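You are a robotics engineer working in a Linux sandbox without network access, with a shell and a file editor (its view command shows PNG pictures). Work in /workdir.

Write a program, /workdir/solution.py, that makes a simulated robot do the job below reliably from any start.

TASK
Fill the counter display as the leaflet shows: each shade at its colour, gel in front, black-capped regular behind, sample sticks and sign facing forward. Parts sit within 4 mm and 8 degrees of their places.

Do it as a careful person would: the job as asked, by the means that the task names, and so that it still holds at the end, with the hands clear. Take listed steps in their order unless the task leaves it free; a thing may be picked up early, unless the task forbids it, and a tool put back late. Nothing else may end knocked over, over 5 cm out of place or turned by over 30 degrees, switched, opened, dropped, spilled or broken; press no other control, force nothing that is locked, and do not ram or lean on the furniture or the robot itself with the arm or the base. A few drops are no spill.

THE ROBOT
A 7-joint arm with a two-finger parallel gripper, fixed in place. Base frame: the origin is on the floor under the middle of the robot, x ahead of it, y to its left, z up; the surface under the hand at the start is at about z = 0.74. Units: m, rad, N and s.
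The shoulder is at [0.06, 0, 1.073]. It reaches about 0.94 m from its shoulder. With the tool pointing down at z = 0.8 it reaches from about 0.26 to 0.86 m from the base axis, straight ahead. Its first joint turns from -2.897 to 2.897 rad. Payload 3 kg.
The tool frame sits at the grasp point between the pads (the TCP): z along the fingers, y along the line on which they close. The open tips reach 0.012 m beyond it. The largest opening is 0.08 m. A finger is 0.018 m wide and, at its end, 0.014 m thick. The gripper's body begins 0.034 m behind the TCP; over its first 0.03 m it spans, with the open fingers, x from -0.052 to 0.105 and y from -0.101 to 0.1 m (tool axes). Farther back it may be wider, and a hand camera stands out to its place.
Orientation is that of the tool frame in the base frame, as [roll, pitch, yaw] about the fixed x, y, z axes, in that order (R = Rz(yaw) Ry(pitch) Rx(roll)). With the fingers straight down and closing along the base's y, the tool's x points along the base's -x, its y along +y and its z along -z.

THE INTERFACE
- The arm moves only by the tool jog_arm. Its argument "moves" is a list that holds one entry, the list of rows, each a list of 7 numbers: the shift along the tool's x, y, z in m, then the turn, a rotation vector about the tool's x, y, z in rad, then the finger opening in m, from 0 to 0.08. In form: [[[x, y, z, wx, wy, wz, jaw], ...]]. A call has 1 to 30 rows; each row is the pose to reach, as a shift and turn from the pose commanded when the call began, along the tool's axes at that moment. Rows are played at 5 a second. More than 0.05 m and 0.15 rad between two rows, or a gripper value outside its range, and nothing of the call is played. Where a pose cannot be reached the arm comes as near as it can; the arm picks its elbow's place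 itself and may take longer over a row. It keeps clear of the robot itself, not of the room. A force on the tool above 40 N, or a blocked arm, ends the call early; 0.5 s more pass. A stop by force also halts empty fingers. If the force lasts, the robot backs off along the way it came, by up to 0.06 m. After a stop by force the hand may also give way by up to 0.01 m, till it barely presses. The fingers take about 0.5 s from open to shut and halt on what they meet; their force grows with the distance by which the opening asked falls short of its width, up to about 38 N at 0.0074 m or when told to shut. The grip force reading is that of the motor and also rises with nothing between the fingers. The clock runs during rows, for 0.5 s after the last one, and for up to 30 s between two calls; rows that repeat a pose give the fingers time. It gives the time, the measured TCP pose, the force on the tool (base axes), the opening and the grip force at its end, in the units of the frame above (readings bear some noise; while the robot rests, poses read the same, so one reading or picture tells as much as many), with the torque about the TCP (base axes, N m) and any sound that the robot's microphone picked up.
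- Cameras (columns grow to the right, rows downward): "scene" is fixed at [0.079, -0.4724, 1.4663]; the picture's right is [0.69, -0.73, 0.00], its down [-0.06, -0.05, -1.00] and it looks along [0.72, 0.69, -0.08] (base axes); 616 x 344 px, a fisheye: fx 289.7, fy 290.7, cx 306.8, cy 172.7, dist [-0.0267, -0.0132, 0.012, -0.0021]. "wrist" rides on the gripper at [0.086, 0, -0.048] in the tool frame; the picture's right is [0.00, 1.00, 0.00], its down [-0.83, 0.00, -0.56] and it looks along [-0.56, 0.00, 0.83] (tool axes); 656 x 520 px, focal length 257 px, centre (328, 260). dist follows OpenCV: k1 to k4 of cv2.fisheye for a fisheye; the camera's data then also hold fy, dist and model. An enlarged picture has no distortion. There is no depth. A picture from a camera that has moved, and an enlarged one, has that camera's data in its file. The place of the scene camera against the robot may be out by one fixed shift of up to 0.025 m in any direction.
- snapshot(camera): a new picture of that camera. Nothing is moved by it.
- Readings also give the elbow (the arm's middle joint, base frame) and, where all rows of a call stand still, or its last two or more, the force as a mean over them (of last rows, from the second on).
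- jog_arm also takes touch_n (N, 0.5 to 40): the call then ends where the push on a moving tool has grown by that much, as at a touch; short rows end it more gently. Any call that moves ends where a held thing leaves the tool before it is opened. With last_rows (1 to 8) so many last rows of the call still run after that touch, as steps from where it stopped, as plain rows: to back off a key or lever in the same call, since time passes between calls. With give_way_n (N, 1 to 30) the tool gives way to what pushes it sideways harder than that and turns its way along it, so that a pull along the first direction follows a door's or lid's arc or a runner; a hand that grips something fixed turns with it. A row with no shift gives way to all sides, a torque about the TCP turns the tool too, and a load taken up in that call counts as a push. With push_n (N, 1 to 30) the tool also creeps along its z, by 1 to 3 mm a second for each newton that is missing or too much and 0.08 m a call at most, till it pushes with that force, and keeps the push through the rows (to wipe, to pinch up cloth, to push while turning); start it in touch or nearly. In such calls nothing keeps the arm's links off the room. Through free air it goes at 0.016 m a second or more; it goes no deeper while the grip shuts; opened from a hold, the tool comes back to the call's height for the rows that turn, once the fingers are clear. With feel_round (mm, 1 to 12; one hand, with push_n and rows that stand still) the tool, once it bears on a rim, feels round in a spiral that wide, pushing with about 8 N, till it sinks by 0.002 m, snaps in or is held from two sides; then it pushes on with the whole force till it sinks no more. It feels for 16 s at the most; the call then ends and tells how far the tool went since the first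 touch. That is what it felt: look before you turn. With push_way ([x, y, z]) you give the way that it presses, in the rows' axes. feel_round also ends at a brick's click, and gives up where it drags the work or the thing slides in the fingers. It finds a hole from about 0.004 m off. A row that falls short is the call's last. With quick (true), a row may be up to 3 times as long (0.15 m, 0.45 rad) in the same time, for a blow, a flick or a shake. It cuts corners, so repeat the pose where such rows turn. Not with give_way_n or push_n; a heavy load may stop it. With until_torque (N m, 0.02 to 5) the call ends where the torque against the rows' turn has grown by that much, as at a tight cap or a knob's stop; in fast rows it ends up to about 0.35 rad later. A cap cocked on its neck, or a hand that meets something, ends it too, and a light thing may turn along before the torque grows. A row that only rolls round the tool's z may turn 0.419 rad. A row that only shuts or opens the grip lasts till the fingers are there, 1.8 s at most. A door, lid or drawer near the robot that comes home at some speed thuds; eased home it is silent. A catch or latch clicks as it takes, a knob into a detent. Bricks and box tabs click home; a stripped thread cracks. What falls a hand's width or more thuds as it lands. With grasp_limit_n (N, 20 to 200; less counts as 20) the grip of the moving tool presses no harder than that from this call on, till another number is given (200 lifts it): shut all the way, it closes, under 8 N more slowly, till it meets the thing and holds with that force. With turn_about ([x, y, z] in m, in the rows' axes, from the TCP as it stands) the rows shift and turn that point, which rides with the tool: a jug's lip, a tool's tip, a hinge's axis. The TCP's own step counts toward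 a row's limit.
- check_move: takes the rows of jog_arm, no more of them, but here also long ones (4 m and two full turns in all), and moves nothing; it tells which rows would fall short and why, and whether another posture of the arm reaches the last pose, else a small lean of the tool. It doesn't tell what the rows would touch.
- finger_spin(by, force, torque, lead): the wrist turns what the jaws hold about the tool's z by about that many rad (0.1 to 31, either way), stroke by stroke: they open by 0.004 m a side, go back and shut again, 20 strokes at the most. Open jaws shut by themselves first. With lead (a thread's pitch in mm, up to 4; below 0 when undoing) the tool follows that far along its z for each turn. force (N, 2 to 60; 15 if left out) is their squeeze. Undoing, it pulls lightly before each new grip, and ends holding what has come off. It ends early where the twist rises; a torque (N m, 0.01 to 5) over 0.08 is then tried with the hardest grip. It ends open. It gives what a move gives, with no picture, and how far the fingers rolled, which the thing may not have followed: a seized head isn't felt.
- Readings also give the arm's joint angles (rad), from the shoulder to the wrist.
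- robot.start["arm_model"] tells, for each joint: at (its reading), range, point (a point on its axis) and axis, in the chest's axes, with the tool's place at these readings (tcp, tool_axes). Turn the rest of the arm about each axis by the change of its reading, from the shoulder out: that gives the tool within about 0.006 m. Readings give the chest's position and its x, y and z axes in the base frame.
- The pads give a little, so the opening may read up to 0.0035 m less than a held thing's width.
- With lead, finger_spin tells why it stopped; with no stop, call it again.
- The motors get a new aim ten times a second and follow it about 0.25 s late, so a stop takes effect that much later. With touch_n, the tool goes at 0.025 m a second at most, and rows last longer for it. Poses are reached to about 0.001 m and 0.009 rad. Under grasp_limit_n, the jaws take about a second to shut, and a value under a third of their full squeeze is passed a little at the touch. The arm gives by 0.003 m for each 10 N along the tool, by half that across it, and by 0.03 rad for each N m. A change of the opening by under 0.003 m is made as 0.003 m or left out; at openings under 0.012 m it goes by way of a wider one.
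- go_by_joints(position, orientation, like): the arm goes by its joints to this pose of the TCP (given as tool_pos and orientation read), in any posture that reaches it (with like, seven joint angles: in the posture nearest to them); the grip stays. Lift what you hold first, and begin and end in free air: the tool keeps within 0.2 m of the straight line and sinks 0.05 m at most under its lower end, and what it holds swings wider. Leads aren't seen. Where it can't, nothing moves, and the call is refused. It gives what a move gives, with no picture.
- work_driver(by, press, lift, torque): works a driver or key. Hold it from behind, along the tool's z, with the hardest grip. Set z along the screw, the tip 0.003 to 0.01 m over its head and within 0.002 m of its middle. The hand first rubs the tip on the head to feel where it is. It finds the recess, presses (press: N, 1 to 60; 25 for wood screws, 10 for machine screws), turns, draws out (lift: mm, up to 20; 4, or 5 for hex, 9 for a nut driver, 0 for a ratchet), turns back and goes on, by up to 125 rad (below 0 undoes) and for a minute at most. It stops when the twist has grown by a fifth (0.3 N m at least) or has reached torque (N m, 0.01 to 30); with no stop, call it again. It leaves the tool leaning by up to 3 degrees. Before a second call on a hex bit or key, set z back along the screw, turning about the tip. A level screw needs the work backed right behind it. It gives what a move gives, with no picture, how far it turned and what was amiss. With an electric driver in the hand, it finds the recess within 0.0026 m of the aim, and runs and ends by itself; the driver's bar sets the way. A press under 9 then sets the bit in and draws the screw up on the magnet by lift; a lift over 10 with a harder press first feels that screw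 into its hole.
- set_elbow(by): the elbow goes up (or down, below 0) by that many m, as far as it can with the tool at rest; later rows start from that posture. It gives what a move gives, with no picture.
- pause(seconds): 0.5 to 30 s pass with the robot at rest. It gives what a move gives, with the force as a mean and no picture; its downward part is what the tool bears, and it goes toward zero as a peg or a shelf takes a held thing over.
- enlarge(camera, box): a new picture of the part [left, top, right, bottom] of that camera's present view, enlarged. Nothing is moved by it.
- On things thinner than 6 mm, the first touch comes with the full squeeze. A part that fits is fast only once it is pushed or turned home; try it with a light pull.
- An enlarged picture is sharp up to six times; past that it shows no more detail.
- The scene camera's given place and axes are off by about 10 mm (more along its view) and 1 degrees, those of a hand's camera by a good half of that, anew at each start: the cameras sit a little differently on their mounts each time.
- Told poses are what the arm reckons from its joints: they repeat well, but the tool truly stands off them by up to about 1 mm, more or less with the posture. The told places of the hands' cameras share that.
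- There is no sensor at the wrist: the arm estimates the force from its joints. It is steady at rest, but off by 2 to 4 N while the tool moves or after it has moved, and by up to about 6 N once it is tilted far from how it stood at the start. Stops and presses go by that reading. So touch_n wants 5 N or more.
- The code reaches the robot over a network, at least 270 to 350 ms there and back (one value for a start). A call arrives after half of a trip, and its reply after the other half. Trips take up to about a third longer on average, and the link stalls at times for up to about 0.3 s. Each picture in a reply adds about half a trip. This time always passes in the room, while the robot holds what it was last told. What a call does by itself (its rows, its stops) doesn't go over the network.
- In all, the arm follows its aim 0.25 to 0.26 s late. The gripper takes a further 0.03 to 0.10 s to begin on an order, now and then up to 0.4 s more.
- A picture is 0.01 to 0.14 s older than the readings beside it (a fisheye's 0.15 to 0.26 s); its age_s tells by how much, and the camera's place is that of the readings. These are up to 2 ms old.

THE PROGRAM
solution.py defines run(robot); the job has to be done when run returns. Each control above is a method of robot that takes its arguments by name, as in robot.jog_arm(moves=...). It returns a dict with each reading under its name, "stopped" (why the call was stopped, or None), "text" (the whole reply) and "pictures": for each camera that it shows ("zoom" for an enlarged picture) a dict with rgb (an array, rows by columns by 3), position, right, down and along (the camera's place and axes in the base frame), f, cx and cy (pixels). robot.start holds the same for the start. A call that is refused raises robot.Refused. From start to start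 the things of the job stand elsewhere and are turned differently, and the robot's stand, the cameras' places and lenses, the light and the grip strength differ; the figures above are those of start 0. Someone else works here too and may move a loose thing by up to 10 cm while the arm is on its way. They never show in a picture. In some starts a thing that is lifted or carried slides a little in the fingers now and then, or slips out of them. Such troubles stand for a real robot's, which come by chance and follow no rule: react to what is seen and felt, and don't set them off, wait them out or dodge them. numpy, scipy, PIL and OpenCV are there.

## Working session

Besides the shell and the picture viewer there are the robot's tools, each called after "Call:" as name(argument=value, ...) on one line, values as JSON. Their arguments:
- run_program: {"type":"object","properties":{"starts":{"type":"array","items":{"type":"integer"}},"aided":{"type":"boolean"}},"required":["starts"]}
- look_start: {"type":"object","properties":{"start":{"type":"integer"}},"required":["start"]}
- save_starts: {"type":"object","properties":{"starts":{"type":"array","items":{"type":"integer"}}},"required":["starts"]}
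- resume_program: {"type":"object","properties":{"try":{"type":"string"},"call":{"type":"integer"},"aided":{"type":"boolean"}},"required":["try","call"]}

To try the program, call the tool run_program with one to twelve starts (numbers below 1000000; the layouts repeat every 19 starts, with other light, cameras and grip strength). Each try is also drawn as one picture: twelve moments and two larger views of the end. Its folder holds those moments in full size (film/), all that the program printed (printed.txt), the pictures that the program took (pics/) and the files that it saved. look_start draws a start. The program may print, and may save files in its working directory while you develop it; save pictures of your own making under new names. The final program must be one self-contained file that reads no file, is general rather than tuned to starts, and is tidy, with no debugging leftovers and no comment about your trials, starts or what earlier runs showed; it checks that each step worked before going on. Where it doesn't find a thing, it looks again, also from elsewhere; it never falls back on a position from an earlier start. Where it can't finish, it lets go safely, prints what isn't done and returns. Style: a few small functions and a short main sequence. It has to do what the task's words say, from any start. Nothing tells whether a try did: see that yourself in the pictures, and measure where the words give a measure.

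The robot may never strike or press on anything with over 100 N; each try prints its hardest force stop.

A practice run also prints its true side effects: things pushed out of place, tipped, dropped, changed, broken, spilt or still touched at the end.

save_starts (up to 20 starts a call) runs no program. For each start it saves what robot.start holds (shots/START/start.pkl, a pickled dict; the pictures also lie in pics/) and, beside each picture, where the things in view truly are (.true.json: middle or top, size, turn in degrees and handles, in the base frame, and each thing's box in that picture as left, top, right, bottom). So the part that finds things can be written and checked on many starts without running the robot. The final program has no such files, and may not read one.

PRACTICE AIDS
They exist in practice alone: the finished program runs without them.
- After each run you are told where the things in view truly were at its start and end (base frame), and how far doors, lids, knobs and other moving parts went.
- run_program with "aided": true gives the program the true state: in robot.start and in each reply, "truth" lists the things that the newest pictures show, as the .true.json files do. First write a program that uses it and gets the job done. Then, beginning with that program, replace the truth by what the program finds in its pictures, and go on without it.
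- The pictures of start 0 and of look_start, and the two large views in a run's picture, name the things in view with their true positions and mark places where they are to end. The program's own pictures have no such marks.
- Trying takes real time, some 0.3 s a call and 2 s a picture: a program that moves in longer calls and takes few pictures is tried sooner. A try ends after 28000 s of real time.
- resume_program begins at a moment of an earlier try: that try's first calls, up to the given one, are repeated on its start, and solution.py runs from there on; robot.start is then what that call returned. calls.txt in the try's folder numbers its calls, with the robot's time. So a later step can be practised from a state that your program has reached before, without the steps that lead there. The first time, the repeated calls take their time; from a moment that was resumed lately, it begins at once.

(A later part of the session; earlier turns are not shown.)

View /workdir/dev/m.png

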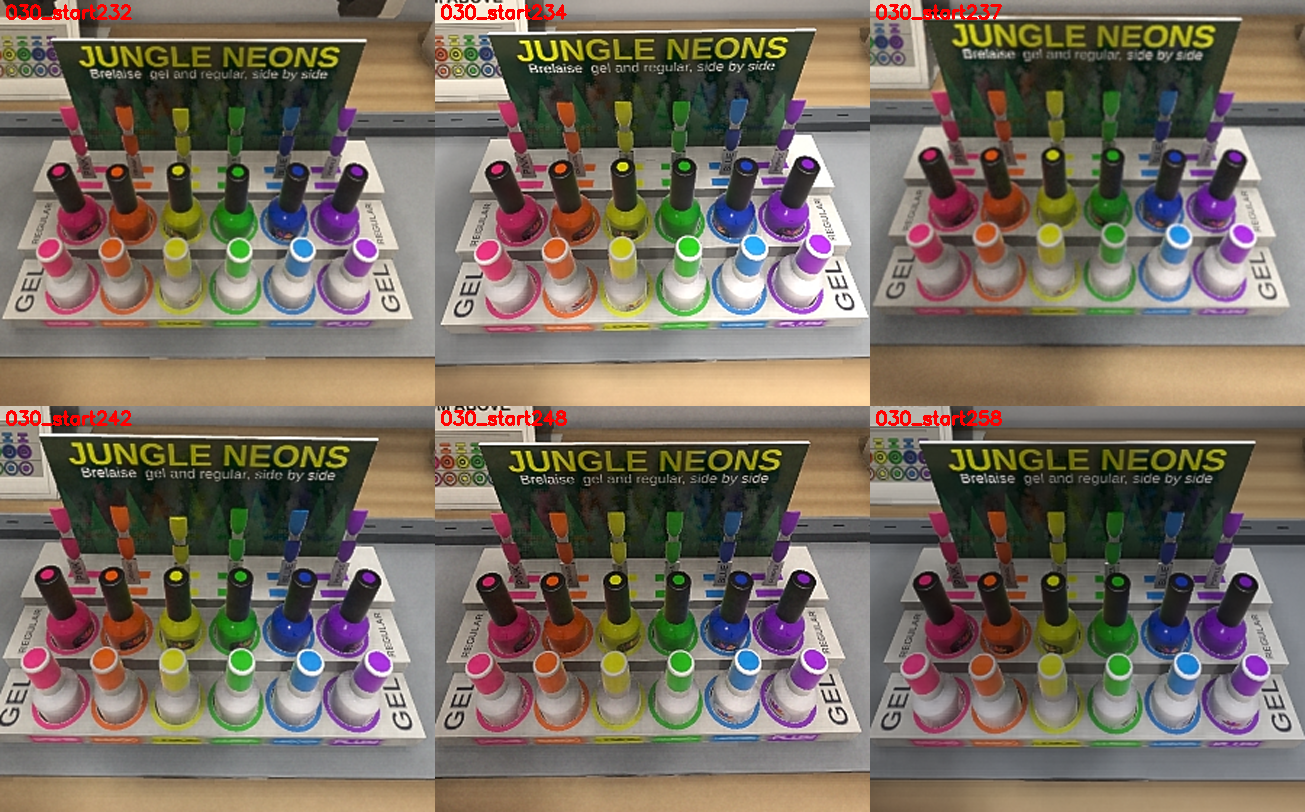

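Call:
run_program(starts=[241,246,254,255,266,268,269,271,276,278,282,283])

```text
start 241: the program ran to its end; ended at 924 s after 385 calls; force stops 0; side effects: none; picture: runs/031_start241/film.png
truly, at the start (base frame, m): stepped counter display middle [0.625, -0.09, 0.774], turned -90.0 degrees; pink gel tester middle [0.436, -0.279, 0.779], turned -116.0 degrees; pink regular tester middle [0.69, 0.115, 0.79], turned -90.0 degrees; pink sample stick middle [0.767, -0.318, 0.798], turned -90.0 degrees; orange gel tester middle [0.432, -0.345, 0.779], turned 65.0 degrees; orange regular tester middle [0.574, 0.172, 0.79], turned 21.0 degrees; orange sample stick middle [0.767, 0.138, 0.798], turned -90.0 degrees; yellow gel tester middle [0.651, 0.188, 0.787], turned 17.0 degrees; yellow regular tester middle [0.618, -0.388, 0.79], turned 12.0 degrees; green gel tester middle [0.727, 0.192, 0.787], turned -63.0 degrees; green regular tester middle [0.67, -0.455, 0.756], turned -178.0 degrees; green sample stick middle [0.767, 0.095, 0.798], turned -90.0 degrees; blue gel tester middle [0.586, 0.109, 0.787], turned 175.0 degrees; blue regular tester middle [0.69, -0.295, 0.79], turned -73.0 degrees; blue sample stick middle [0.767, 0.181, 0.798], turned -90.0 degrees; purple gel tester middle [0.443, 0.072, 0.779], turned 15.0 degrees
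truly, at the end (base frame, m): stepped counter display middle [0.625, -0.09, 0.774], turned -90.0 degrees; pink gel tester middle [0.569, 0.02, 0.797], turned -146.0 degrees; pink regular tester middle [0.617, 0.02, 0.818], turned -30.0 degrees; pink sample stick middle [0.658, 0.02, 0.834], turned -90.0 degrees; orange gel tester middle [0.569, -0.024, 0.797], turned -39.0 degrees; orange regular tester middle [0.617, -0.024, 0.818], turned -55.0 degrees; orange sample stick middle [0.658, -0.024, 0.834], turned -90.0 degrees; yellow gel tester middle [0.569, -0.068, 0.797], turned -58.0 degrees; yellow regular tester middle [0.618, -0.068, 0.818], turned -50.0 degrees; yellow sample stick middle [0.658, -0.068, 0.834], turned -90.0 degrees; green gel tester middle [0.569, -0.112, 0.797], turned -138.0 degrees; green regular tester middle [0.617, -0.112, 0.818], turned -118.0 degrees; green sample stick middle [0.658, -0.112, 0.834], turned -90.0 degrees; blue gel tester middle [0.57, -0.156, 0.797], turned -110.0 degrees; blue regular tester middle [0.618, -0.156, 0.818], turned -103.0 degrees; blue sample stick middle [0.654, -0.156, 0.834], turned -90.0 degrees
The display is filled.

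start 246: the program ran to its end; ended at 1066 s after 448 calls; force stops 0; side effects: none; picture: runs/031_start246/film.png
truly, at the start (base frame, m): stepped counter display middle [0.541, 0.413, 0.774], turned -45.0 degrees; pink gel tester middle [0.568, 0.176, 0.779], turned -26.0 degrees; pink regular tester middle [0.442, 0.605, 0.79], turned -45.0 degrees; pink sample stick middle [0.803, 0.353, 0.798], turned -45.0 degrees; orange gel tester middle [0.744, 0.068, 0.779], turned -79.0 degrees; orange regular tester middle [0.32, 0.543, 0.79], turned -29.0 degrees; orange sample stick middle [0.48, 0.675, 0.798], turned -45.0 degrees; yellow gel tester middle [0.441, 0.254, 0.779], turned 35.0 degrees; yellow regular tester middle [0.621, 0.098, 0.756], turned 135.0 degrees; yellow sample stick middle [0.833, 0.322, 0.798], turned -45.0 degrees; green gel tester middle [0.396, 0.675, 0.787], turned 172.0 degrees; green regular tester middle [0.849, 0.188, 0.754], turned 4.0 degrees; green sample stick middle [0.511, 0.645, 0.798], turned -45.0 degrees; blue gel tester middle [0.396, 0.559, 0.787], turned -62.0 degrees; blue regular tester middle [0.732, 0.315, 0.79], turned -28.0 degrees; blue sample stick middle [0.45, 0.706, 0.798], turned -45.0 degrees
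truly, at the end (base frame, m): stepped counter display middle [0.541, 0.413, 0.774], turned -45.0 degrees; pink gel tester middle [0.424, 0.453, 0.797], turned -101.0 degrees; pink regular tester middle [0.457, 0.487, 0.818], turned 14.0 degrees; pink sample stick middle [0.486, 0.515, 0.834], turned -45.0 degrees; orange gel tester middle [0.455, 0.422, 0.797], turned -125.0 degrees; orange regular tester middle [0.489, 0.456, 0.818], turned -74.0 degrees; orange sample stick middle [0.518, 0.484, 0.834], turned -45.0 degrees; yellow gel tester middle [0.486, 0.391, 0.797], turned -41.0 degrees; yellow regular tester middle [0.52, 0.424, 0.818], turned 45.0 degrees; yellow sample stick middle [0.549, 0.453, 0.834], turned -45.0 degrees; green gel tester middle [0.517, 0.359, 0.797], turned -157.0 degrees; green regular tester middle [0.551, 0.393, 0.818], turned -100.0 degrees; green sample stick middle [0.579, 0.422, 0.834], turned -45.0 degrees; blue gel tester middle [0.548, 0.328, 0.797], turned 13.0 degrees; blue regular tester middle [0.582, 0.362, 0.818], turned -58.0 degrees; blue sample stick middle [0.611, 0.391, 0.834], turned -45.0 degrees
The display is filled.

start 254: the program ran to its end; ended at 966 s after 415 calls; force stops 0; side effects: none; picture: runs/031_start254/film.png
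truly, at the start (base frame, m): stepped counter display middle [0.541, 0.413, 0.774], turned -45.0 degrees; pink gel tester middle [0.686, 0.269, 0.787], turned -45.0 degrees; pink regular tester middle [0.442, 0.605, 0.79], turned -45.0 degrees; pink sample stick middle [0.803, 0.353, 0.798], turned -45.0 degrees; orange gel tester middle [0.673, 0.061, 0.755], turned 37.0 degrees; orange regular tester middle [0.333, 0.53, 0.79], turned 17.0 degrees; orange sample stick middle [0.48, 0.675, 0.798], turned -45.0 degrees; yellow gel tester middle [0.292, 0.402, 0.779], turned -101.0 degrees; yellow regular tester middle [0.737, 0.1, 0.782], turned 21.0 degrees; yellow sample stick middle [0.833, 0.322, 0.798], turned -45.0 degrees; green gel tester middle [0.397, 0.649, 0.787], turned -79.0 degrees; green regular tester middle [0.776, 0.27, 0.79], turned -62.0 degrees; green sample stick middle [0.511, 0.645, 0.798], turned -45.0 degrees; blue gel tester middle [0.396, 0.559, 0.787], turned -62.0 degrees; blue regular tester middle [0.732, 0.315, 0.79], turned -28.0 degrees; purple regular tester middle [0.598, 0.14, 0.782], turned 111.0 degrees
truly, at the end (base frame, m): stepped counter display middle [0.541, 0.413, 0.774], turned -45.0 degrees; pink gel tester middle [0.424, 0.452, 0.797], turned -120.0 degrees; pink regular tester middle [0.458, 0.486, 0.818], turned 14.0 degrees; pink sample stick middle [0.487, 0.514, 0.834], turned -45.0 degrees; orange gel tester middle [0.455, 0.421, 0.797], turned 33.0 degrees; orange regular tester middle [0.489, 0.454, 0.818], turned -13.0 degrees; orange sample stick middle [0.518, 0.484, 0.834], turned -45.0 degrees; yellow gel tester middle [0.486, 0.389, 0.797], turned 124.0 degrees; yellow regular tester middle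 [0.52, 0.423, 0.818], turned -54.0 degrees; yellow sample stick middle [0.549, 0.452, 0.834], turned -45.0 degrees; green gel tester middle [0.518, 0.358, 0.797], turned -154.0 degrees; green regular tester middle [0.552, 0.392, 0.818], turned 12.0 degrees; green sample stick middle [0.58, 0.421, 0.834], turned -45.0 degrees; blue gel tester middle [0.549, 0.327, 0.797], turned 13.0 degrees; blue regular tester middle [0.582, 0.361, 0.818], turned -58.0 degrees; blue sample stick middle [0.608, 0.387, 0.834], turned -45.0 degrees
orange gel: the arm was stopped (stopped in row 3: the held thing left the tool; the commanded pose is now the measured one)
The display is filled.

start 255: the program ran to its end; ended at 1122 s after 470 calls; force stops 0; side effects: none; picture: runs/031_start255/film.png
truly, at the start (base frame, m): stepped counter display middle [0.541, 0.413, 0.774], turned -45.0 degrees; pink gel tester middle [0.686, 0.269, 0.787], turned -45.0 degrees; pink regular tester middle [0.442, 0.605, 0.79], turned -45.0 degrees; pink sample stick middle [0.803, 0.353, 0.798], turned -45.0 degrees; orange gel tester middle [0.759, 0.133, 0.779], turned 27.0 degrees; orange regular tester middle [0.351, 0.603, 0.79], turned -11.0 degrees; orange sample stick middle [0.48, 0.675, 0.798], turned -45.0 degrees; yellow gel tester middle [0.38, 0.537, 0.787], turned -162.0 degrees; yellow regular tester middle [0.703, 0.087, 0.782], turned 142.0 degrees; yellow sample stick middle [0.833, 0.322, 0.798], turned -45.0 degrees; green gel tester middle [0.397, 0.649, 0.787], turned -79.0 degrees; green regular tester middle [0.841, 0.178, 0.754], turned 61.0 degrees; green sample stick middle [0.511, 0.645, 0.798], turned -45.0 degrees; blue gel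 tester middle [0.324, 0.412, 0.779], turned 110.0 degrees; blue regular tester middle [0.766, 0.289, 0.79], turned 88.0 degrees; blue sample stick middle [0.45, 0.706, 0.798], turned -45.0 degrees
truly, at the end (base frame, m): stepped counter display middle [0.541, 0.413, 0.774], turned -45.0 degrees; pink gel tester middle [0.423, 0.452, 0.797], turned -121.0 degrees; pink regular tester middle [0.458, 0.486, 0.818], turned 15.0 degrees; pink sample stick middle [0.484, 0.511, 0.834], turned -45.0 degrees; orange gel tester middle [0.455, 0.421, 0.797], turned 102.0 degrees; orange regular tester middle [0.489, 0.455, 0.818], turned -86.0 degrees; orange sample stick middle [0.518, 0.484, 0.834], turned -45.0 degrees; yellow gel tester middle [0.486, 0.39, 0.797], turned -117.0 degrees; yellow regular tester middle [0.52, 0.424, 0.818], turned 67.0 degrees; yellow sample stick middle [0.545, 0.45, 0.834], turned -45.0 degrees; green gel tester middle [0.517, 0.359, 0.797], turned -154.0 degrees; green regular tester middle [0.551, 0.393, 0.818], turned 87.0 degrees; green sample stick middle [0.576, 0.419, 0.834], turned -45.0 degrees; blue gel tester middle [0.548, 0.328, 0.797], turned 35.0 degrees; blue regular tester middle [0.582, 0.362, 0.818], turned 59.0 degrees; blue sample stick middle [0.608, 0.387, 0.834], turned -45.0 degrees
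purple stick: the arm was stopped (stopped in row 21: the held thing left the tool; the commanded pose is now the measured one)
The display is filled.

start 266: the program ran to its end; ended at 806 s after 362 calls; force stops 0; side effects: none; picture: runs/031_start266/film.png
truly, at the start (base frame, m): stepped counter display middle [0.541, 0.413, 0.774], turned -45.0 degrees; pink gel tester middle [0.54, 0.128, 0.779], turned 71.0 degrees; pink regular tester middle [0.442, 0.605, 0.79], turned -45.0 degrees; pink sample stick middle [0.803, 0.353, 0.798], turned -45.0 degrees; orange gel tester middle [0.624, 0.144, 0.779], turned 80.0 degrees; orange regular tester middle [0.281, 0.678, 0.756], turned -133.0 degrees; orange sample stick middle [0.48, 0.675, 0.798], turned -45.0 degrees; yellow gel tester middle [0.318, 0.392, 0.779], turned -21.0 degrees; yellow regular tester middle [0.721, 0.101, 0.782], turned -115.0 degrees; yellow sample stick middle [0.833, 0.322, 0.798], turned -45.0 degrees; green gel tester middle [0.385, 0.672, 0.787], turned -132.0 degrees; green regular tester middle [0.776, 0.27, 0.79], turned -62.0 degrees; green sample stick middle [0.511, 0.645, 0.798], turned -45.0 degrees; blue gel tester middle [0.396, 0.559, 0.787], turned -62.0 degrees; blue regular tester middle [0.722, 0.326, 0.79], turned -131.0 degrees; blue sample stick middle [0.45, 0.706, 0.798], turned -45.0 degrees
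truly, at the end (base frame, m): stepped counter display middle [0.541, 0.413, 0.774], turned -45.0 degrees; pink gel tester middle [0.424, 0.453, 0.797], turned -4.0 degrees; pink regular tester middle [0.457, 0.486, 0.818], turned 15.0 degrees; pink sample stick middle [0.486, 0.515, 0.834], turned -45.0 degrees; orange gel tester middle [0.454, 0.421, 0.797], turned 170.0 degrees; orange regular tester middle [0.488, 0.455, 0.818], turned -171.0 degrees; orange sample stick middle [0.518, 0.484, 0.834], turned -45.0 degrees; yellow gel tester middle [0.485, 0.39, 0.797], turned -127.0 degrees; yellow regular tester middle [0.519, 0.424, 0.818], turned -55.0 degrees; yellow sample stick middle [0.548, 0.453, 0.834], turned -45.0 degrees; green gel tester middle [0.516, 0.359, 0.797], turned -103.0 degrees; green regular tester middle [0.55, 0.393, 0.818], turned -92.0 degrees; green sample stick middle [0.58, 0.422, 0.834], turned -45.0 degrees; blue gel tester middle [0.548, 0.328, 0.797], turned -2.0 degrees; blue regular tester middle [0.581, 0.362, 0.818], turned -176.0 degrees; blue sample stick middle [0.611, 0.39, 0.834], turned -45.0 degrees
The display is filled.

start 268: the program ran to its end; ended at 916 s after 396 calls; force stops 0; side effects: none; picture: runs/031_start268/film.png
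truly, at the start (base frame, m): stepped counter display middle [0.541, 0.413, 0.774], turned -45.0 degrees; pink gel tester middle [0.636, 0.209, 0.787], turned -151.0 degrees; pink regular tester middle [0.442, 0.605, 0.79], turned -45.0 degrees; pink sample stick middle [0.803, 0.353, 0.798], turned -45.0 degrees; orange gel tester middle [0.795, 0.169, 0.779], turned -135.0 degrees; orange regular tester middle [0.351, 0.603, 0.79], turned -11.0 degrees; orange sample stick middle [0.48, 0.675, 0.798], turned -45.0 degrees; yellow gel tester middle [0.334, 0.429, 0.779], turned 165.0 degrees; yellow regular tester middle [0.722, 0.108, 0.782], turned -11.0 degrees; yellow sample stick middle [0.833, 0.322, 0.798], turned -45.0 degrees; green gel tester middle [0.336, 0.71, 0.761], turned -131.0 degrees; green regular tester middle [0.831, 0.207, 0.782], turned -30.0 degrees; green sample stick middle [0.511, 0.645, 0.798], turned -45.0 degrees; blue gel tester middle [0.396, 0.559, 0.787], turned -62.0 degrees; blue regular tester middle [0.732, 0.315, 0.79], turned -28.0 degrees; blue sample stick middle [0.45, 0.706, 0.798], turned -45.0 degrees
truly, at the end (base frame, m): stepped counter display middle [0.541, 0.413, 0.774], turned -45.0 degrees; pink gel tester middle [0.424, 0.452, 0.797], turned 134.0 degrees; pink regular tester middle [0.458, 0.486, 0.818], turned 14.0 degrees; pink sample stick middle [0.487, 0.514, 0.834], turned -45.0 degrees; orange gel tester middle [0.456, 0.421, 0.797], turned -59.0 degrees; orange regular tester middle [0.489, 0.455, 0.818], turned -86.0 degrees; orange sample stick middle [0.518, 0.484, 0.834], turned -45.0 degrees; yellow gel tester middle [0.487, 0.39, 0.797], turned -162.0 degrees; yellow regular tester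 middle [0.521, 0.424, 0.818], turned -86.0 degrees; yellow sample stick middle [0.549, 0.452, 0.834], turned -45.0 degrees; green gel tester middle [0.518, 0.358, 0.797], turned -91.0 degrees; green regular tester middle [0.552, 0.392, 0.818], turned 0.0 degrees; green sample stick middle [0.58, 0.421, 0.834], turned -45.0 degrees; blue gel tester middle [0.549, 0.327, 0.797], turned -2.0 degrees; blue regular tester middle [0.583, 0.361, 0.818], turned -28.0 degrees; blue sample stick middle [0.612, 0.39, 0.834], turned -45.0 degrees
The display is filled.

start 269: the program ran to its end; ended at 632 s after 185 calls; force stops 0; side effects: none; picture: runs/031_start269/film.png
truly, at the start (base frame, m): stepped counter display middle [0.541, 0.413, 0.774], turned -45.0 degrees; pink gel tester middle [0.608, 0.136, 0.779], turned -62.0 degrees; pink regular tester middle [0.442, 0.605, 0.79], turned -45.0 degrees; pink sample stick middle [0.803, 0.353, 0.798], turned -45.0 degrees; orange gel tester middle [0.729, 0.11, 0.779], turned 3.0 degrees; orange regular tester middle [0.296, 0.682, 0.754], turned 9.0 degrees; orange sample stick middle [0.48, 0.675, 0.798], turned -45.0 degrees; yellow gel tester middle [0.305, 0.403, 0.779], turned -94.0 degrees; yellow regular tester middle [0.67, 0.081, 0.782], turned -96.0 degrees; yellow sample stick middle [0.833, 0.322, 0.798], turned -45.0 degrees; green gel tester middle [0.418, 0.667, 0.787], turned 84.0 degrees; green regular tester middle [0.776, 0.27, 0.79], turned -62.0 degrees; green sample stick middle [0.511, 0.645, 0.798], turned -45.0 degrees; blue gel tester middle [0.396, 0.559, 0.787], turned -62.0 degrees; blue regular tester middle [0.732, 0.315, 0.79], turned -28.0 degrees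; blue sample stick middle [0.45, 0.706, 0.798], turned -45.0 degrees
truly, at the end (base frame, m): stepped counter display middle [0.541, 0.413, 0.774], turned -45.0 degrees; pink gel tester middle [0.608, 0.136, 0.779], turned -62.0 degrees; pink regular tester middle [0.442, 0.605, 0.79], turned -45.0 degrees; pink sample stick middle [0.803, 0.353, 0.798], turned -45.0 degrees; orange gel tester middle [0.729, 0.11, 0.779], turned 3.0 degrees; orange regular tester middle [0.296, 0.682, 0.754], turned 9.0 degrees; orange sample stick middle [0.48, 0.675, 0.798], turned -45.0 degrees; yellow gel tester middle [0.305, 0.403, 0.779], turned -94.0 degrees; yellow regular tester middle [0.67, 0.081, 0.782], turned -96.0 degrees; yellow sample stick middle [0.833, 0.322, 0.798], turned -45.0 degrees; green gel tester middle [0.418, 0.667, 0.787], turned 84.0 degrees; green regular tester middle [0.776, 0.27, 0.79], turned -62.0 degrees; green sample stick middle [0.51, 0.645, 0.798], turned -45.0 degrees; blue gel tester middle [0.396, 0.559, 0.787], turned -62.0 degrees; blue regular tester middle [0.732, 0.315, 0.79], turned -28.0 degrees; blue sample stick middle [0.45, 0.706, 0.798], turned -45.0 degrees
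sign: the arm was stopped (it fell short)
Not done: sign, pink stick, orange stick, yellow stick, green stick, blue stick, purple stick, pink regular, orange regular, yellow regular, green regular, blue regular, purple regular, pink gel, orange gel, yellow gel, green gel, blue gel, purple gel

start 271: the program ran to its end; ended at 789 s after 343 calls; force stops 0; side effects: none; picture: runs/031_start271/film.png
truly, at the start (base frame, m): stepped counter display middle [0.625, -0.09, 0.774], turned -90.0 degrees; pink gel tester middle [0.665, -0.417, 0.779], turned -28.0 degrees; pink regular tester middle [0.69, 0.115, 0.79], turned -90.0 degrees; pink sample stick middle [0.767, -0.318, 0.798], turned -90.0 degrees; orange gel tester middle [0.483, -0.447, 0.779], turned -4.0 degrees; orange regular tester middle [0.652, 0.196, 0.79], turned 64.0 degrees; orange sample stick middle [0.767, 0.138, 0.798], turned -90.0 degrees; yellow gel tester middle [0.56, 0.115, 0.787], turned -124.0 degrees; yellow regular tester middle [0.631, -0.355, 0.79], turned 162.0 degrees; yellow sample stick middle [0.767, -0.361, 0.798], turned -90.0 degrees; green gel tester middle [0.724, 0.178, 0.787], turned 46.0 degrees; green regular tester middle [0.69, -0.358, 0.79], turned -107.0 degrees; green sample stick middle [0.767, 0.095, 0.798], turned -90.0 degrees; blue gel tester middle [0.625, 0.115, 0.787], turned -107.0 degrees; blue regular tester middle [0.69, -0.295, 0.79], turned -73.0 degrees; blue sample stick middle [0.767, 0.181, 0.798], turned -90.0 degrees
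truly, at the end (base frame, m): stepped counter display middle [0.625, -0.09, 0.774], turned -90.0 degrees; pink gel tester middle [0.569, 0.021, 0.797], turned 47.0 degrees; pink regular tester middle [0.617, 0.02, 0.818], turned -30.0 degrees; pink sample stick middle [0.658, 0.021, 0.834], turned -90.0 degrees; orange gel tester middle [0.569, -0.024, 0.797], turned -94.0 degrees; orange regular tester middle [0.618, -0.023, 0.818], turned 64.0 degrees; orange sample stick middle [0.658, -0.023, 0.834], turned -90.0 degrees; yellow gel tester middle [0.569, -0.068, 0.797], turned -64.0 degrees; yellow regular tester middle [0.618, -0.068, 0.818], turned 177.0 degrees; yellow sample stick middle [0.658, -0.068, 0.834], turned -90.0 degrees; green gel tester middle [0.569, -0.111, 0.797], turned -30.0 degrees; green regular tester middle [0.617, -0.111, 0.818], turned 178.0 degrees; green sample stick middle [0.658, -0.112, 0.834], turned -90.0 degrees; blue gel tester middle [0.57, -0.156, 0.797], turned -2.0 degrees; blue regular tester middle [0.617, -0.156, 0.818], turned -147.0 degrees; blue sample stick middle [0.658, -0.156, 0.834], turned -90.0 degrees
The display is filled.

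start 276: the program ran to its end; ended at 1422 s after 568 calls; force stops 0; side effects: none; picture: runs/031_start276/film.png
truly, at the start (base frame, m): stepped counter display middle [0.541, 0.413, 0.774], turned -45.0 degrees; pink gel tester middle [0.588, 0.179, 0.779], turned -3.0 degrees; pink regular tester middle [0.442, 0.605, 0.79], turned -45.0 degrees; pink sample stick middle [0.803, 0.353, 0.798], turned -45.0 degrees; orange gel tester middle [0.587, 0.089, 0.779], turned -112.0 degrees; orange regular tester middle [0.331, 0.496, 0.79], turned -104.0 degrees; orange sample stick middle [0.48, 0.675, 0.798], turned -45.0 degrees; yellow gel tester middle [0.302, 0.411, 0.779], turned 97.0 degrees; yellow regular tester middle [0.802, 0.144, 0.782], turned -156.0 degrees; yellow sample stick middle [0.833, 0.322, 0.798], turned -45.0 degrees; green gel tester middle [0.397, 0.649, 0.787], turned -79.0 degrees; green regular tester middle [0.799, 0.262, 0.79], turned -166.0 degrees; green sample stick middle [0.511, 0.645, 0.798], turned -45.0 degrees; blue gel tester middle [0.396, 0.559, 0.787], turned -62.0 degrees; blue regular tester middle [0.732, 0.315, 0.79], turned -28.0 degrees; blue sample stick middle [0.45, 0.706, 0.798], turned -45.0 degrees
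truly, at the end (base frame, m): stepped counter display middle [0.541, 0.413, 0.774], turned -45.0 degrees; pink gel tester middle [0.424, 0.452, 0.797], turned 73.0 degrees; pink regular tester middle [0.457, 0.487, 0.818], turned 14.0 degrees; pink sample stick middle [0.487, 0.515, 0.834], turned -45.0 degrees; orange gel tester middle [0.455, 0.422, 0.797], turned -86.0 degrees; orange regular tester middle [0.489, 0.455, 0.818], turned -179.0 degrees; orange sample stick middle [0.518, 0.484, 0.834], turned -45.0 degrees; yellow gel tester middle [0.486, 0.39, 0.797], turned 6.0 degrees; yellow regular tester middle [0.52, 0.424, 0.818], turned -65.0 degrees; yellow sample stick middle [0.549, 0.453, 0.834], turned -45.0 degrees; green gel tester middle [0.517, 0.359, 0.797], turned -153.0 degrees; green regular tester middle [0.551, 0.393, 0.818], turned 56.0 degrees; green sample stick middle [0.58, 0.422, 0.834], turned -45.0 degrees; blue gel tester middle [0.548, 0.328, 0.797], turned 13.0 degrees; blue regular tester middle [0.582, 0.362, 0.818], turned -73.0 degrees; blue sample stick middle [0.611, 0.39, 0.834], turned -45.0 degrees
green regular: the arm was stopped (stopped in row 5: the held thing left the tool; the commanded pose is now the measured one)
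green regular: the arm was stopped (stopped in row 4: the held thing left the tool; the commanded pose is now the measured one)
green regular: the arm was stopped (stopped in row 4: the held thing left the tool; the commanded pose is now the measured one)
green regular: the arm was stopped (stopped in row 4: the held thing left the tool; the commanded pose is now the measured one)
The display is filled.

start 278: the program ran to its end; ended at 947 s after 401 calls; force stops 0; side effects: none; picture: runs/031_start278/film.png
truly, at the start (base frame, m): stepped counter display middle [0.378, -0.505, 0.774], turned -135.0 degrees; pink gel tester middle [0.233, -0.651, 0.787], turned -135.0 degrees; pink regular tester middle [0.569, -0.407, 0.79], turned -135.0 degrees; pink sample stick middle [0.318, -0.767, 0.798], turned -135.0 degrees; orange gel tester middle [0.011, -0.585, 0.779], turned -92.0 degrees; orange regular tester middle [0.585, -0.337, 0.79], turned 129.0 degrees; orange sample stick middle [0.64, -0.445, 0.798], turned -135.0 degrees; yellow gel tester middle [0.362, -0.272, 0.779], turned 115.0 degrees; yellow regular tester middle [0.073, -0.573, 0.756], turned 46.0 degrees; yellow sample stick middle [0.287, -0.798, 0.798], turned -135.0 degrees; green gel tester middle [0.644, -0.354, 0.787], turned -52.0 degrees; green regular tester middle [0.187, -0.78, 0.782], turned 27.0 degrees; green sample stick middle [0.61, -0.475, 0.798], turned -135.0 degrees; blue gel tester middle [0.515, -0.335, 0.787], turned 142.0 degrees; blue regular tester middle [0.279, -0.696, 0.79], turned -118.0 degrees; blue sample stick middle [0.67, -0.414, 0.798], turned -135.0 degrees
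truly, at the end (base frame, m): stepped counter display middle [0.378, -0.505, 0.774], turned -135.0 degrees; pink gel tester middle [0.417, -0.388, 0.797], turned 150.0 degrees; pink regular tester middle [0.451, -0.422, 0.818], turned -76.0 degrees; pink sample stick middle [0.479, -0.451, 0.834], turned -135.0 degrees; orange gel tester middle [0.386, -0.419, 0.797], turned -137.0 degrees; orange regular tester middle [0.42, -0.453, 0.818], turned 84.0 degrees; orange sample stick middle [0.448, -0.482, 0.834], turned -135.0 degrees; yellow gel tester middle [0.355, -0.45, 0.797], turned 10.0 degrees; yellow regular tester middle [0.389, -0.484, 0.818], turned 115.0 degrees; yellow sample stick middle [0.417, -0.513, 0.834], turned -135.0 degrees; green gel tester middle [0.324, -0.481, 0.797], turned -97.0 degrees; green regular tester middle [0.357, -0.515, 0.818], turned 12.0 degrees; green sample stick middle [0.386, -0.544, 0.834], turned -135.0 degrees; blue gel tester middle [0.292, -0.512, 0.797], turned -158.0 degrees; blue regular tester middle [0.327, -0.546, 0.818], turned -133.0 degrees; blue sample stick middle [0.355, -0.576, 0.834], turned -135.0 degrees
yellow regular: the yellow regular is not where it was
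The display is filled.

start 282: the program ran to its end; ended at 1137 s after 486 calls; force stops 0; side effects: none; picture: runs/031_start282/film.png
truly, at the start (base frame, m): stepped counter display middle [0.24, 0.624, 0.774], turned 0.0 degrees; pink gel tester middle [0.46, 0.406, 0.779], turned -12.0 degrees; pink regular tester middle [0.035, 0.69, 0.79], turned 0.0 degrees; pink sample stick middle [0.468, 0.767, 0.798], turned 0.0 degrees; orange gel tester middle [0.499, 0.532, 0.787], turned -3.0 degrees; orange regular tester middle [-0.052, 0.608, 0.79], turned 94.0 degrees; orange sample stick middle [0.012, 0.767, 0.798], turned 0.0 degrees; yellow gel tester middle [0.047, 0.588, 0.787], turned -154.0 degrees; yellow regular tester middle [0.535, 0.408, 0.782], turned -98.0 degrees; yellow sample stick middle [0.511, 0.767, 0.798], turned 0.0 degrees; green gel tester middle [-0.028, 0.69, 0.787], turned -34.0 degrees; green regular tester middle [0.508, 0.69, 0.79], turned -17.0 degrees; green sample stick middle [0.055, 0.767, 0.798], turned 0.0 degrees; blue gel tester middle [-0.023, 0.539, 0.787], turned 28.0 degrees; blue regular tester middle [0.445, 0.69, 0.79], turned 17.0 degrees; blue sample stick middle [-0.031, 0.767, 0.798], turned 0.0 degrees
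truly, at the end (base frame, m): stepped counter display middle [0.24, 0.625, 0.774], turned 0.0 degrees; pink gel tester middle [0.131, 0.57, 0.797], turned -72.0 degrees; pink regular tester middle [0.131, 0.617, 0.818], turned -65.0 degrees; pink sample stick middle [0.131, 0.658, 0.834], turned 0.0 degrees; orange gel tester middle [0.175, 0.569, 0.797], turned -78.0 degrees; orange regular tester middle [0.175, 0.617, 0.818], turned -101.0 degrees; orange sample stick middle [0.175, 0.658, 0.834], turned 0.0 degrees; yellow gel tester middle [0.219, 0.57, 0.797], turned -79.0 degrees; yellow regular tester middle [0.219, 0.617, 0.818], turned -157.0 degrees; yellow sample stick middle [0.219, 0.654, 0.834], turned 0.0 degrees; green gel tester middle [0.263, 0.57, 0.797], turned -33.0 degrees; green regular tester middle [0.262, 0.618, 0.818], turned 11.0 degrees; green sample stick middle [0.263, 0.658, 0.834], turned 0.0 degrees; blue gel tester middle [0.307, 0.57, 0.797], turned -47.0 degrees; blue regular tester middle [0.307, 0.618, 0.818], turned 2.0 degrees; blue sample stick middle [0.307, 0.658, 0.834], turned 0.0 degrees
yellow stick: the arm was stopped (stopped in row 4: the held thing left the tool; the commanded pose is now the measured one)
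pink regular: the arm was stopped (stopped in row 4: the held thing left the tool; the commanded pose is now the measured one)
The display is filled.

start 283: the program ran to its end; ended at 849 s after 367 calls; force stops 0; side effects: none; picture: runs/031_start283/film.png
truly, at the start (base frame, m): stepped counter display middle [0.625, -0.09, 0.774], turned -90.0 degrees; pink gel tester middle [0.625, -0.295, 0.787], turned -90.0 degrees; pink regular tester middle [0.69, 0.115, 0.79], turned -90.0 degrees; pink sample stick middle [0.767, -0.318, 0.798], turned -90.0 degrees; orange gel tester middle [0.625, -0.358, 0.787], turned -124.0 degrees; orange regular tester middle [0.614, 0.191, 0.79], turned -101.0 degrees; orange sample stick middle [0.767, 0.138, 0.798], turned -90.0 degrees; yellow gel tester middle [0.437, 0.08, 0.779], turned 169.0 degrees; yellow regular tester middle [0.619, -0.47, 0.782], turned -91.0 degrees; yellow sample stick middle [0.767, -0.361, 0.798], turned -90.0 degrees; green gel tester middle [0.715, 0.266, 0.756], turned 179.0 degrees; green regular tester middle [0.69, -0.358, 0.79], turned -107.0 degrees; green sample stick middle [0.767, 0.095, 0.798], turned -90.0 degrees; blue gel tester middle [0.625, 0.115, 0.787], turned -107.0 degrees; blue regular tester middle [0.69, -0.295, 0.79], turned -73.0 degrees; blue sample stick middle [0.767, 0.181, 0.798], turned -90.0 degrees
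truly, at the end (base frame, m): stepped counter display middle [0.625, -0.09, 0.774], turned -90.0 degrees; pink gel tester middle [0.569, 0.02, 0.797], turned -166.0 degrees; pink regular tester middle [0.617, 0.021, 0.818], turned -30.0 degrees; pink sample stick middle [0.658, 0.02, 0.834], turned -90.0 degrees; orange gel tester middle [0.569, -0.024, 0.797], turned 162.0 degrees; orange regular tester middle [0.617, -0.024, 0.818], turned 94.0 degrees; orange sample stick middle [0.658, -0.024, 0.834], turned -90.0 degrees; yellow gel tester middle [0.57, -0.068, 0.797], turned -12.0 degrees; yellow regular tester middle [0.617, -0.068, 0.818], turned -105.0 degrees; yellow sample stick middle [0.658, -0.068, 0.834], turned -90.0 degrees; green gel tester middle [0.569, -0.112, 0.797], turned 30.0 degrees; green regular tester middle [0.617, -0.111, 0.818], turned -168.0 degrees; green sample stick middle [0.658, -0.112, 0.834], turned -90.0 degrees; blue gel tester middle [0.569, -0.156, 0.797], turned -2.0 degrees; blue regular tester middle [0.616, -0.156, 0.818], turned -133.0 degrees; blue sample stick middle [0.658, -0.156, 0.834], turned -90.0 degrees
The display is filled.
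```

```bash
cd /workdir; head -50 runs/031_start269/calls.txt | tr '\n' ';'; echo; ls runs/031_start269/pics | grep png | head -40 | tr '\n' ' '; ls runs/031_start269/film
```

```text
1 0.2 s snapshot;2 6.3 s jog_arm;3 6.7 s snapshot;4 12.9 s jog_arm;5 14.0 s jog_arm;6 14.4 s snapshot;7 19.2 s jog_arm;8 19.6 s snapshot;9 21.7 s jog_arm;10 22.1 s snapshot;11 24.8 s jog_arm;12 25.2 s snapshot;13 27.7 s jog_arm;14 28.1 s snapshot;15 32.4 s jog_arm;16 32.7 s snapshot;17 35.2 s jog_arm;18 35.6 s snapshot;19 66.2 s check_move;20 72.2 s jog_arm;21 73.7 s jog_arm;22 74.0 s enlarge;23 76.3 s jog_arm;24 79.3 s jog_arm;25 80.9 s jog_arm;26 82.4 s jog_arm;27 83.9 s jog_arm;28 85.2 s jog_arm;29 89.4 s jog_arm;30 91.2 s jog_arm;31 92.7 s jog_arm;32 98.0 s jog_arm;33 99.9 s jog_arm;34 100.3 s snapshot;35 104.2 s jog_arm;36 104.6 s snapshot;37 107.7 s jog_arm;38 108.1 s snapshot;39 113.0 s jog_arm;40 113.5 s snapshot;41 116.6 s jog_arm;42 117.0 s snapshot;43 120.9 s jog_arm;44 121.3 s snapshot;45 126.4 s jog_arm;46 126.8 s snapshot;47 132.4 s jog_arm;48 132.8 s snapshot;49 137.2 s jog_arm;50 137.6 s snapshot;
000_scene.png 000_wrist.png 001_wrist.png 004_wrist.png 008_wrist.png 011_wrist.png 013_wrist.png 016_wrist.png 018_wrist.png 021_wrist.png 023_wrist.png 029_zoom.png 045_wrist.png 048_wrist.png 050_wrist.png 053_wrist.png 055_wrist.png 058_wrist.png 060_wrist.png 063_wrist.png 065_wrist.png 069_wrist.png 072_wrist.png 074_wrist.png 076_wrist.png 079_wrist.png 081_wrist.png 083_wrist.png 086_wrist.png 088_wrist.png 091_wrist.png 094_wrist.png 100_wrist.png 103_wrist.png 105_wrist.png 108_wrist.png 110_wrist.png 112_wrist.png 114_wrist.png 117_wrist.png 00_0s.png
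01_19s.png
02_66s.png
03_91s.png
04_113s.png
05_144s.png
06_206s.png
07_272s.png
08_332s.png
09_438s.png
10_542s.png
11_632s.png
```

View /workdir/runs/031_start269/film.png

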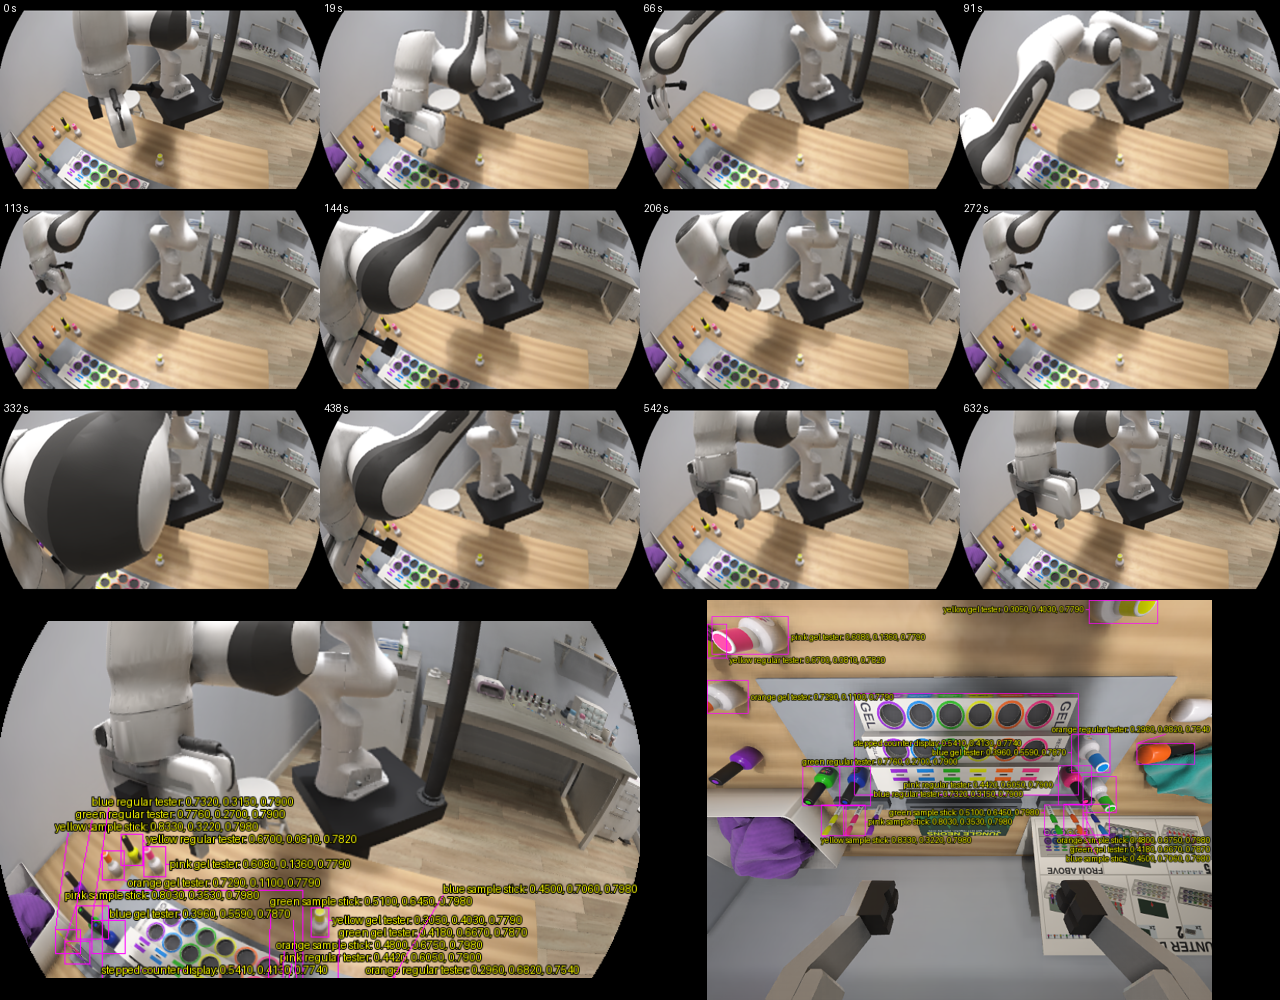

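```bash
cd /workdir; python - <<'E'
from PIL import Image
import numpy as np
d='runs/031_start269/pics/'
fs=['013_wrist','029_zoom','045_wrist','050_wrist','063_wrist','065_wrist']
ims=[np.array(Image.open(d+f+'.png').convert('RGB'))[::-1,::-1] for f in fs]
Image.fromarray(np.vstack([np.hstack(ims[:3]),np.hstack(ims[3:])])).save('dev/m.png')
E
cat runs/031_start269/pics/029_zoom.json; sed -n 1,214p dev/p/45_search.py | sed -n '110,214p'
```

```text
{"position": [0.7609, 0.4073, 0.9716], "right": [-0.7078, -0.7063, -0.0138], "down": [-0.5889, 0.5791, 0.5638], "along": [-0.3902, 0.4072, -0.8258], "f": 361.7, "cx": 290.1, "cy": 182.7, "age_s": 0.025}    """Points along a thing's axis, for a pose or for many."""
    return places[..., None, :3, 3] + places[..., None, :3, 2] * np.linspace(0.1, 0.9, 5)[:, None] * thing.length


def stances(thing, counter, leans):
    """Families of poses, each with its likelihood, that have the thing's coloured piece at the origin."""
    coloured = [piece.points for look in thing.looks for piece in look if piece.paint not in ("white", "dark")]
    anchors = [shift(*(points.min(0) + points.max(0)) / -2) for points in coloured]
    if leans is STANDING:
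        upright = pose(axes=counter.frame[:3, :3])
        return [(np.array([upright @ turn(z=np.pi * k) @ anchors[0]]), 1) for k in range(len(thing.looks))]
    axes = np.array([turn(z=rad(heading)) @ turn(x=rad(lean)) for lean in leans for heading in range(0, 360, 6)])
    if thing.bottle:
        return [(axes @ anchors[0], 1)]
    return [(axes @ turn(z=rad(roll)) @ anchors[anchor], odds)
            for roll, anchor, odds in ((0, 2, 1), (180, 1, 1), (90, 1, 0.6), (270, 1, 0.6))]


def guesses(views, thing, counter, others, leans):
    """Poses in free space that put the thing's coloured piece on a patch of its colour, the likeliest first."""
    families, found, standing = stances(thing, counter, leans), [], leans is STANDING
    if standing:
        heights = BOARD / (1 + thing.bottle) - families[0][0][0, 2, 3]
    else:
        heights = np.arange(0.004, 0.17, 0.006) if leans is LEANING else 0.018 if thing.bottle else 0.005
    for view in views:
        map_strays(view, thing.shade or "leaf", others)
    spots = patches(views, counter, heights)[:25 if standing else 12]
    ground = counter.draw(counter.board + counter.clutter, others[0].pose, steps_shape())
    props = cv2.dilate(Relief(counter, others).heights, disc(0.008))
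    taken = np.vstack([spine(other, other.pose) for other in others])
    for (k, spot), (family, odds) in itertools.product(enumerate(spots), families):
        places = shift(*spot) @ family
        lines = spine(thing, places)
        sunk = np.maximum(counter.at(ground, lines) - lines[..., 2], 0).max(1)
        free = (sunk < 0.01) & (norm(lines[:, :, None] - taken, axis=-1).min((1, 2)) > 0.014)
        places, lines = places[free], lines[free]
        gaps = np.maximum(lines[..., 2] - counter.at(props, lines) - (0.018 if thing.bottle else 0.006), 0)
        # Both halves must rest on something, and not in it.
        floating = 0 if standing else gaps[:, :3].min(1) + gaps[:, 2:].min(1) + sunk[free]
        scores = likeness(views, thing, places, "chalk") * np.exp(-floating / 0.02)
        for rank in range(3 if k else 6):
            if np.any(scores > 0.05):
                best = np.argmax(scores)
                found.append((scores[best] * odds * (1 + rank) ** -0.35 * (1 if standing else 0.9 ** k), places[best]))
                scores = scores * (np.abs(lines - lines[best]).max((1, 2)) > 0.014)
    return [place for _, place in sorted(found, key=lambda pair: -pair[0])]


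def level_frame(place, at=0.0):
    """The frame, this far along a leaning part, with z along it, x level and y downward."""
    return along(carry(place, UP * at), place[:3, 2], np.cross(place[:3, 2], UP))


def pivot_of(thing, place):
    return shift(*carry(place, thing.middle)) if lean_of(place) < STANDS else level_frame(place, thing.length / 2)


def climb(views, thing, place, aloft=False):
    """Slides and turns a guess, and if it is aloft also lifts and tips it, to where its paints match best."""
    chance, size = np.random.default_rng(0), np.ptp(thing.points, axis=0).max()
    freedom = ((size, size, 0, 0, 0, 2 * (thing.kind == "sign")) if lean_of(place) < STANDS
               else (size, size * aloft, size, 2 * aloft, 2, 0))
    for spread in (0.1, 0.07, 0.05, 0.035, 0.025):
        pivot = pivot_of(thing, place)
        steps = chance.normal(size=(120, 6)) * spread * freedom
        places = [place] + [pivot @ from_vector(step) @ inv(pivot) @ place for step in steps]
        place = places[np.argmax(likeness(views, thing, places))]
    return place


def refit(views, thing, place, counter, others):
    """Fits a part that rests near this place; gives its pose and the share of its outline that was seen."""
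    floor, hidden = counter.floor(place[:3, 3]), 0.0
    if lean_of(place) >= STANDS:
        doubt = (8, 3, 8, 5, 8, 0.5) if thing.bottle or len(views) > 1 else (8, 1, 8, 0.2, 8, 0.5)
    elif np.all(np.abs((inv(others[0].pose) @ place)[:2, 3]) < (0.158, 0.08)):  # in the display
        doubt, hidden = (2, 2, 3, 2, 2, 0.3), place[2, 3] + ROWS[thing.kind][2] * MM
    elif thing.bottle:
        place, doubt = raised(place, floor - place[2, 3]), (8, 8, 0.3, 0.2, 0.2, 0.1)
    else:  # in a rack
        place, hidden = raised(place, floor - place[2, 3]), floor + 0.02
        doubt = (8, 8, 0.3, 2, 2, 4 if thing.kind == "sign" else 0.3)
    starts = [place]
    if thing.kind == "sign":  # in a slot, it leans either way
        starts = [along(place[:3, 3], UP, place[:3, 0]) @ turn(x=rad(lean)) for lean in (0, 3, -3)]
    reaches = (10, 6, 3, 2, 1.5, 1) if doubt[0] > 2 else (6, 4, 2, 1.5, 1)
    return max((fit(views, thing, start, doubt, others, pivot_of(thing, start), reaches, hidden) for start in starts),
               key=lambda pair: pair[1])


def find(views, thing, counter, others):
    """The pose of a part that stands, lies or leans anywhere on the counter, and how well it matches."""
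    def judged(guess):
        place, share = refit(views, thing, guess, counter, others)
        return place, np.sqrt(share * likeness(views, thing, [place])[0])

    best = (None, 0.0) if thing.pose is None else judged(thing.pose)
    for leans, tries, known, enough in SEARCHES[:1] if thing.kind == "sign" else SEARCHES:
        for guess in guesses(views, thing, counter, others, leans)[:tries] if best[1] <= known else ():
            if best[1] <= enough and thing.kind == "stick" and leans is not STANDING:  # on white, it may climb astray
                best = max(best, judged(guess), key=lambda pair: pair[1])
            if best[1] <= enough:
                best = max(best, judged(climb(views, thing, guess, leans is LEANING)), key=lambda pair: pair[1])
    return best
```

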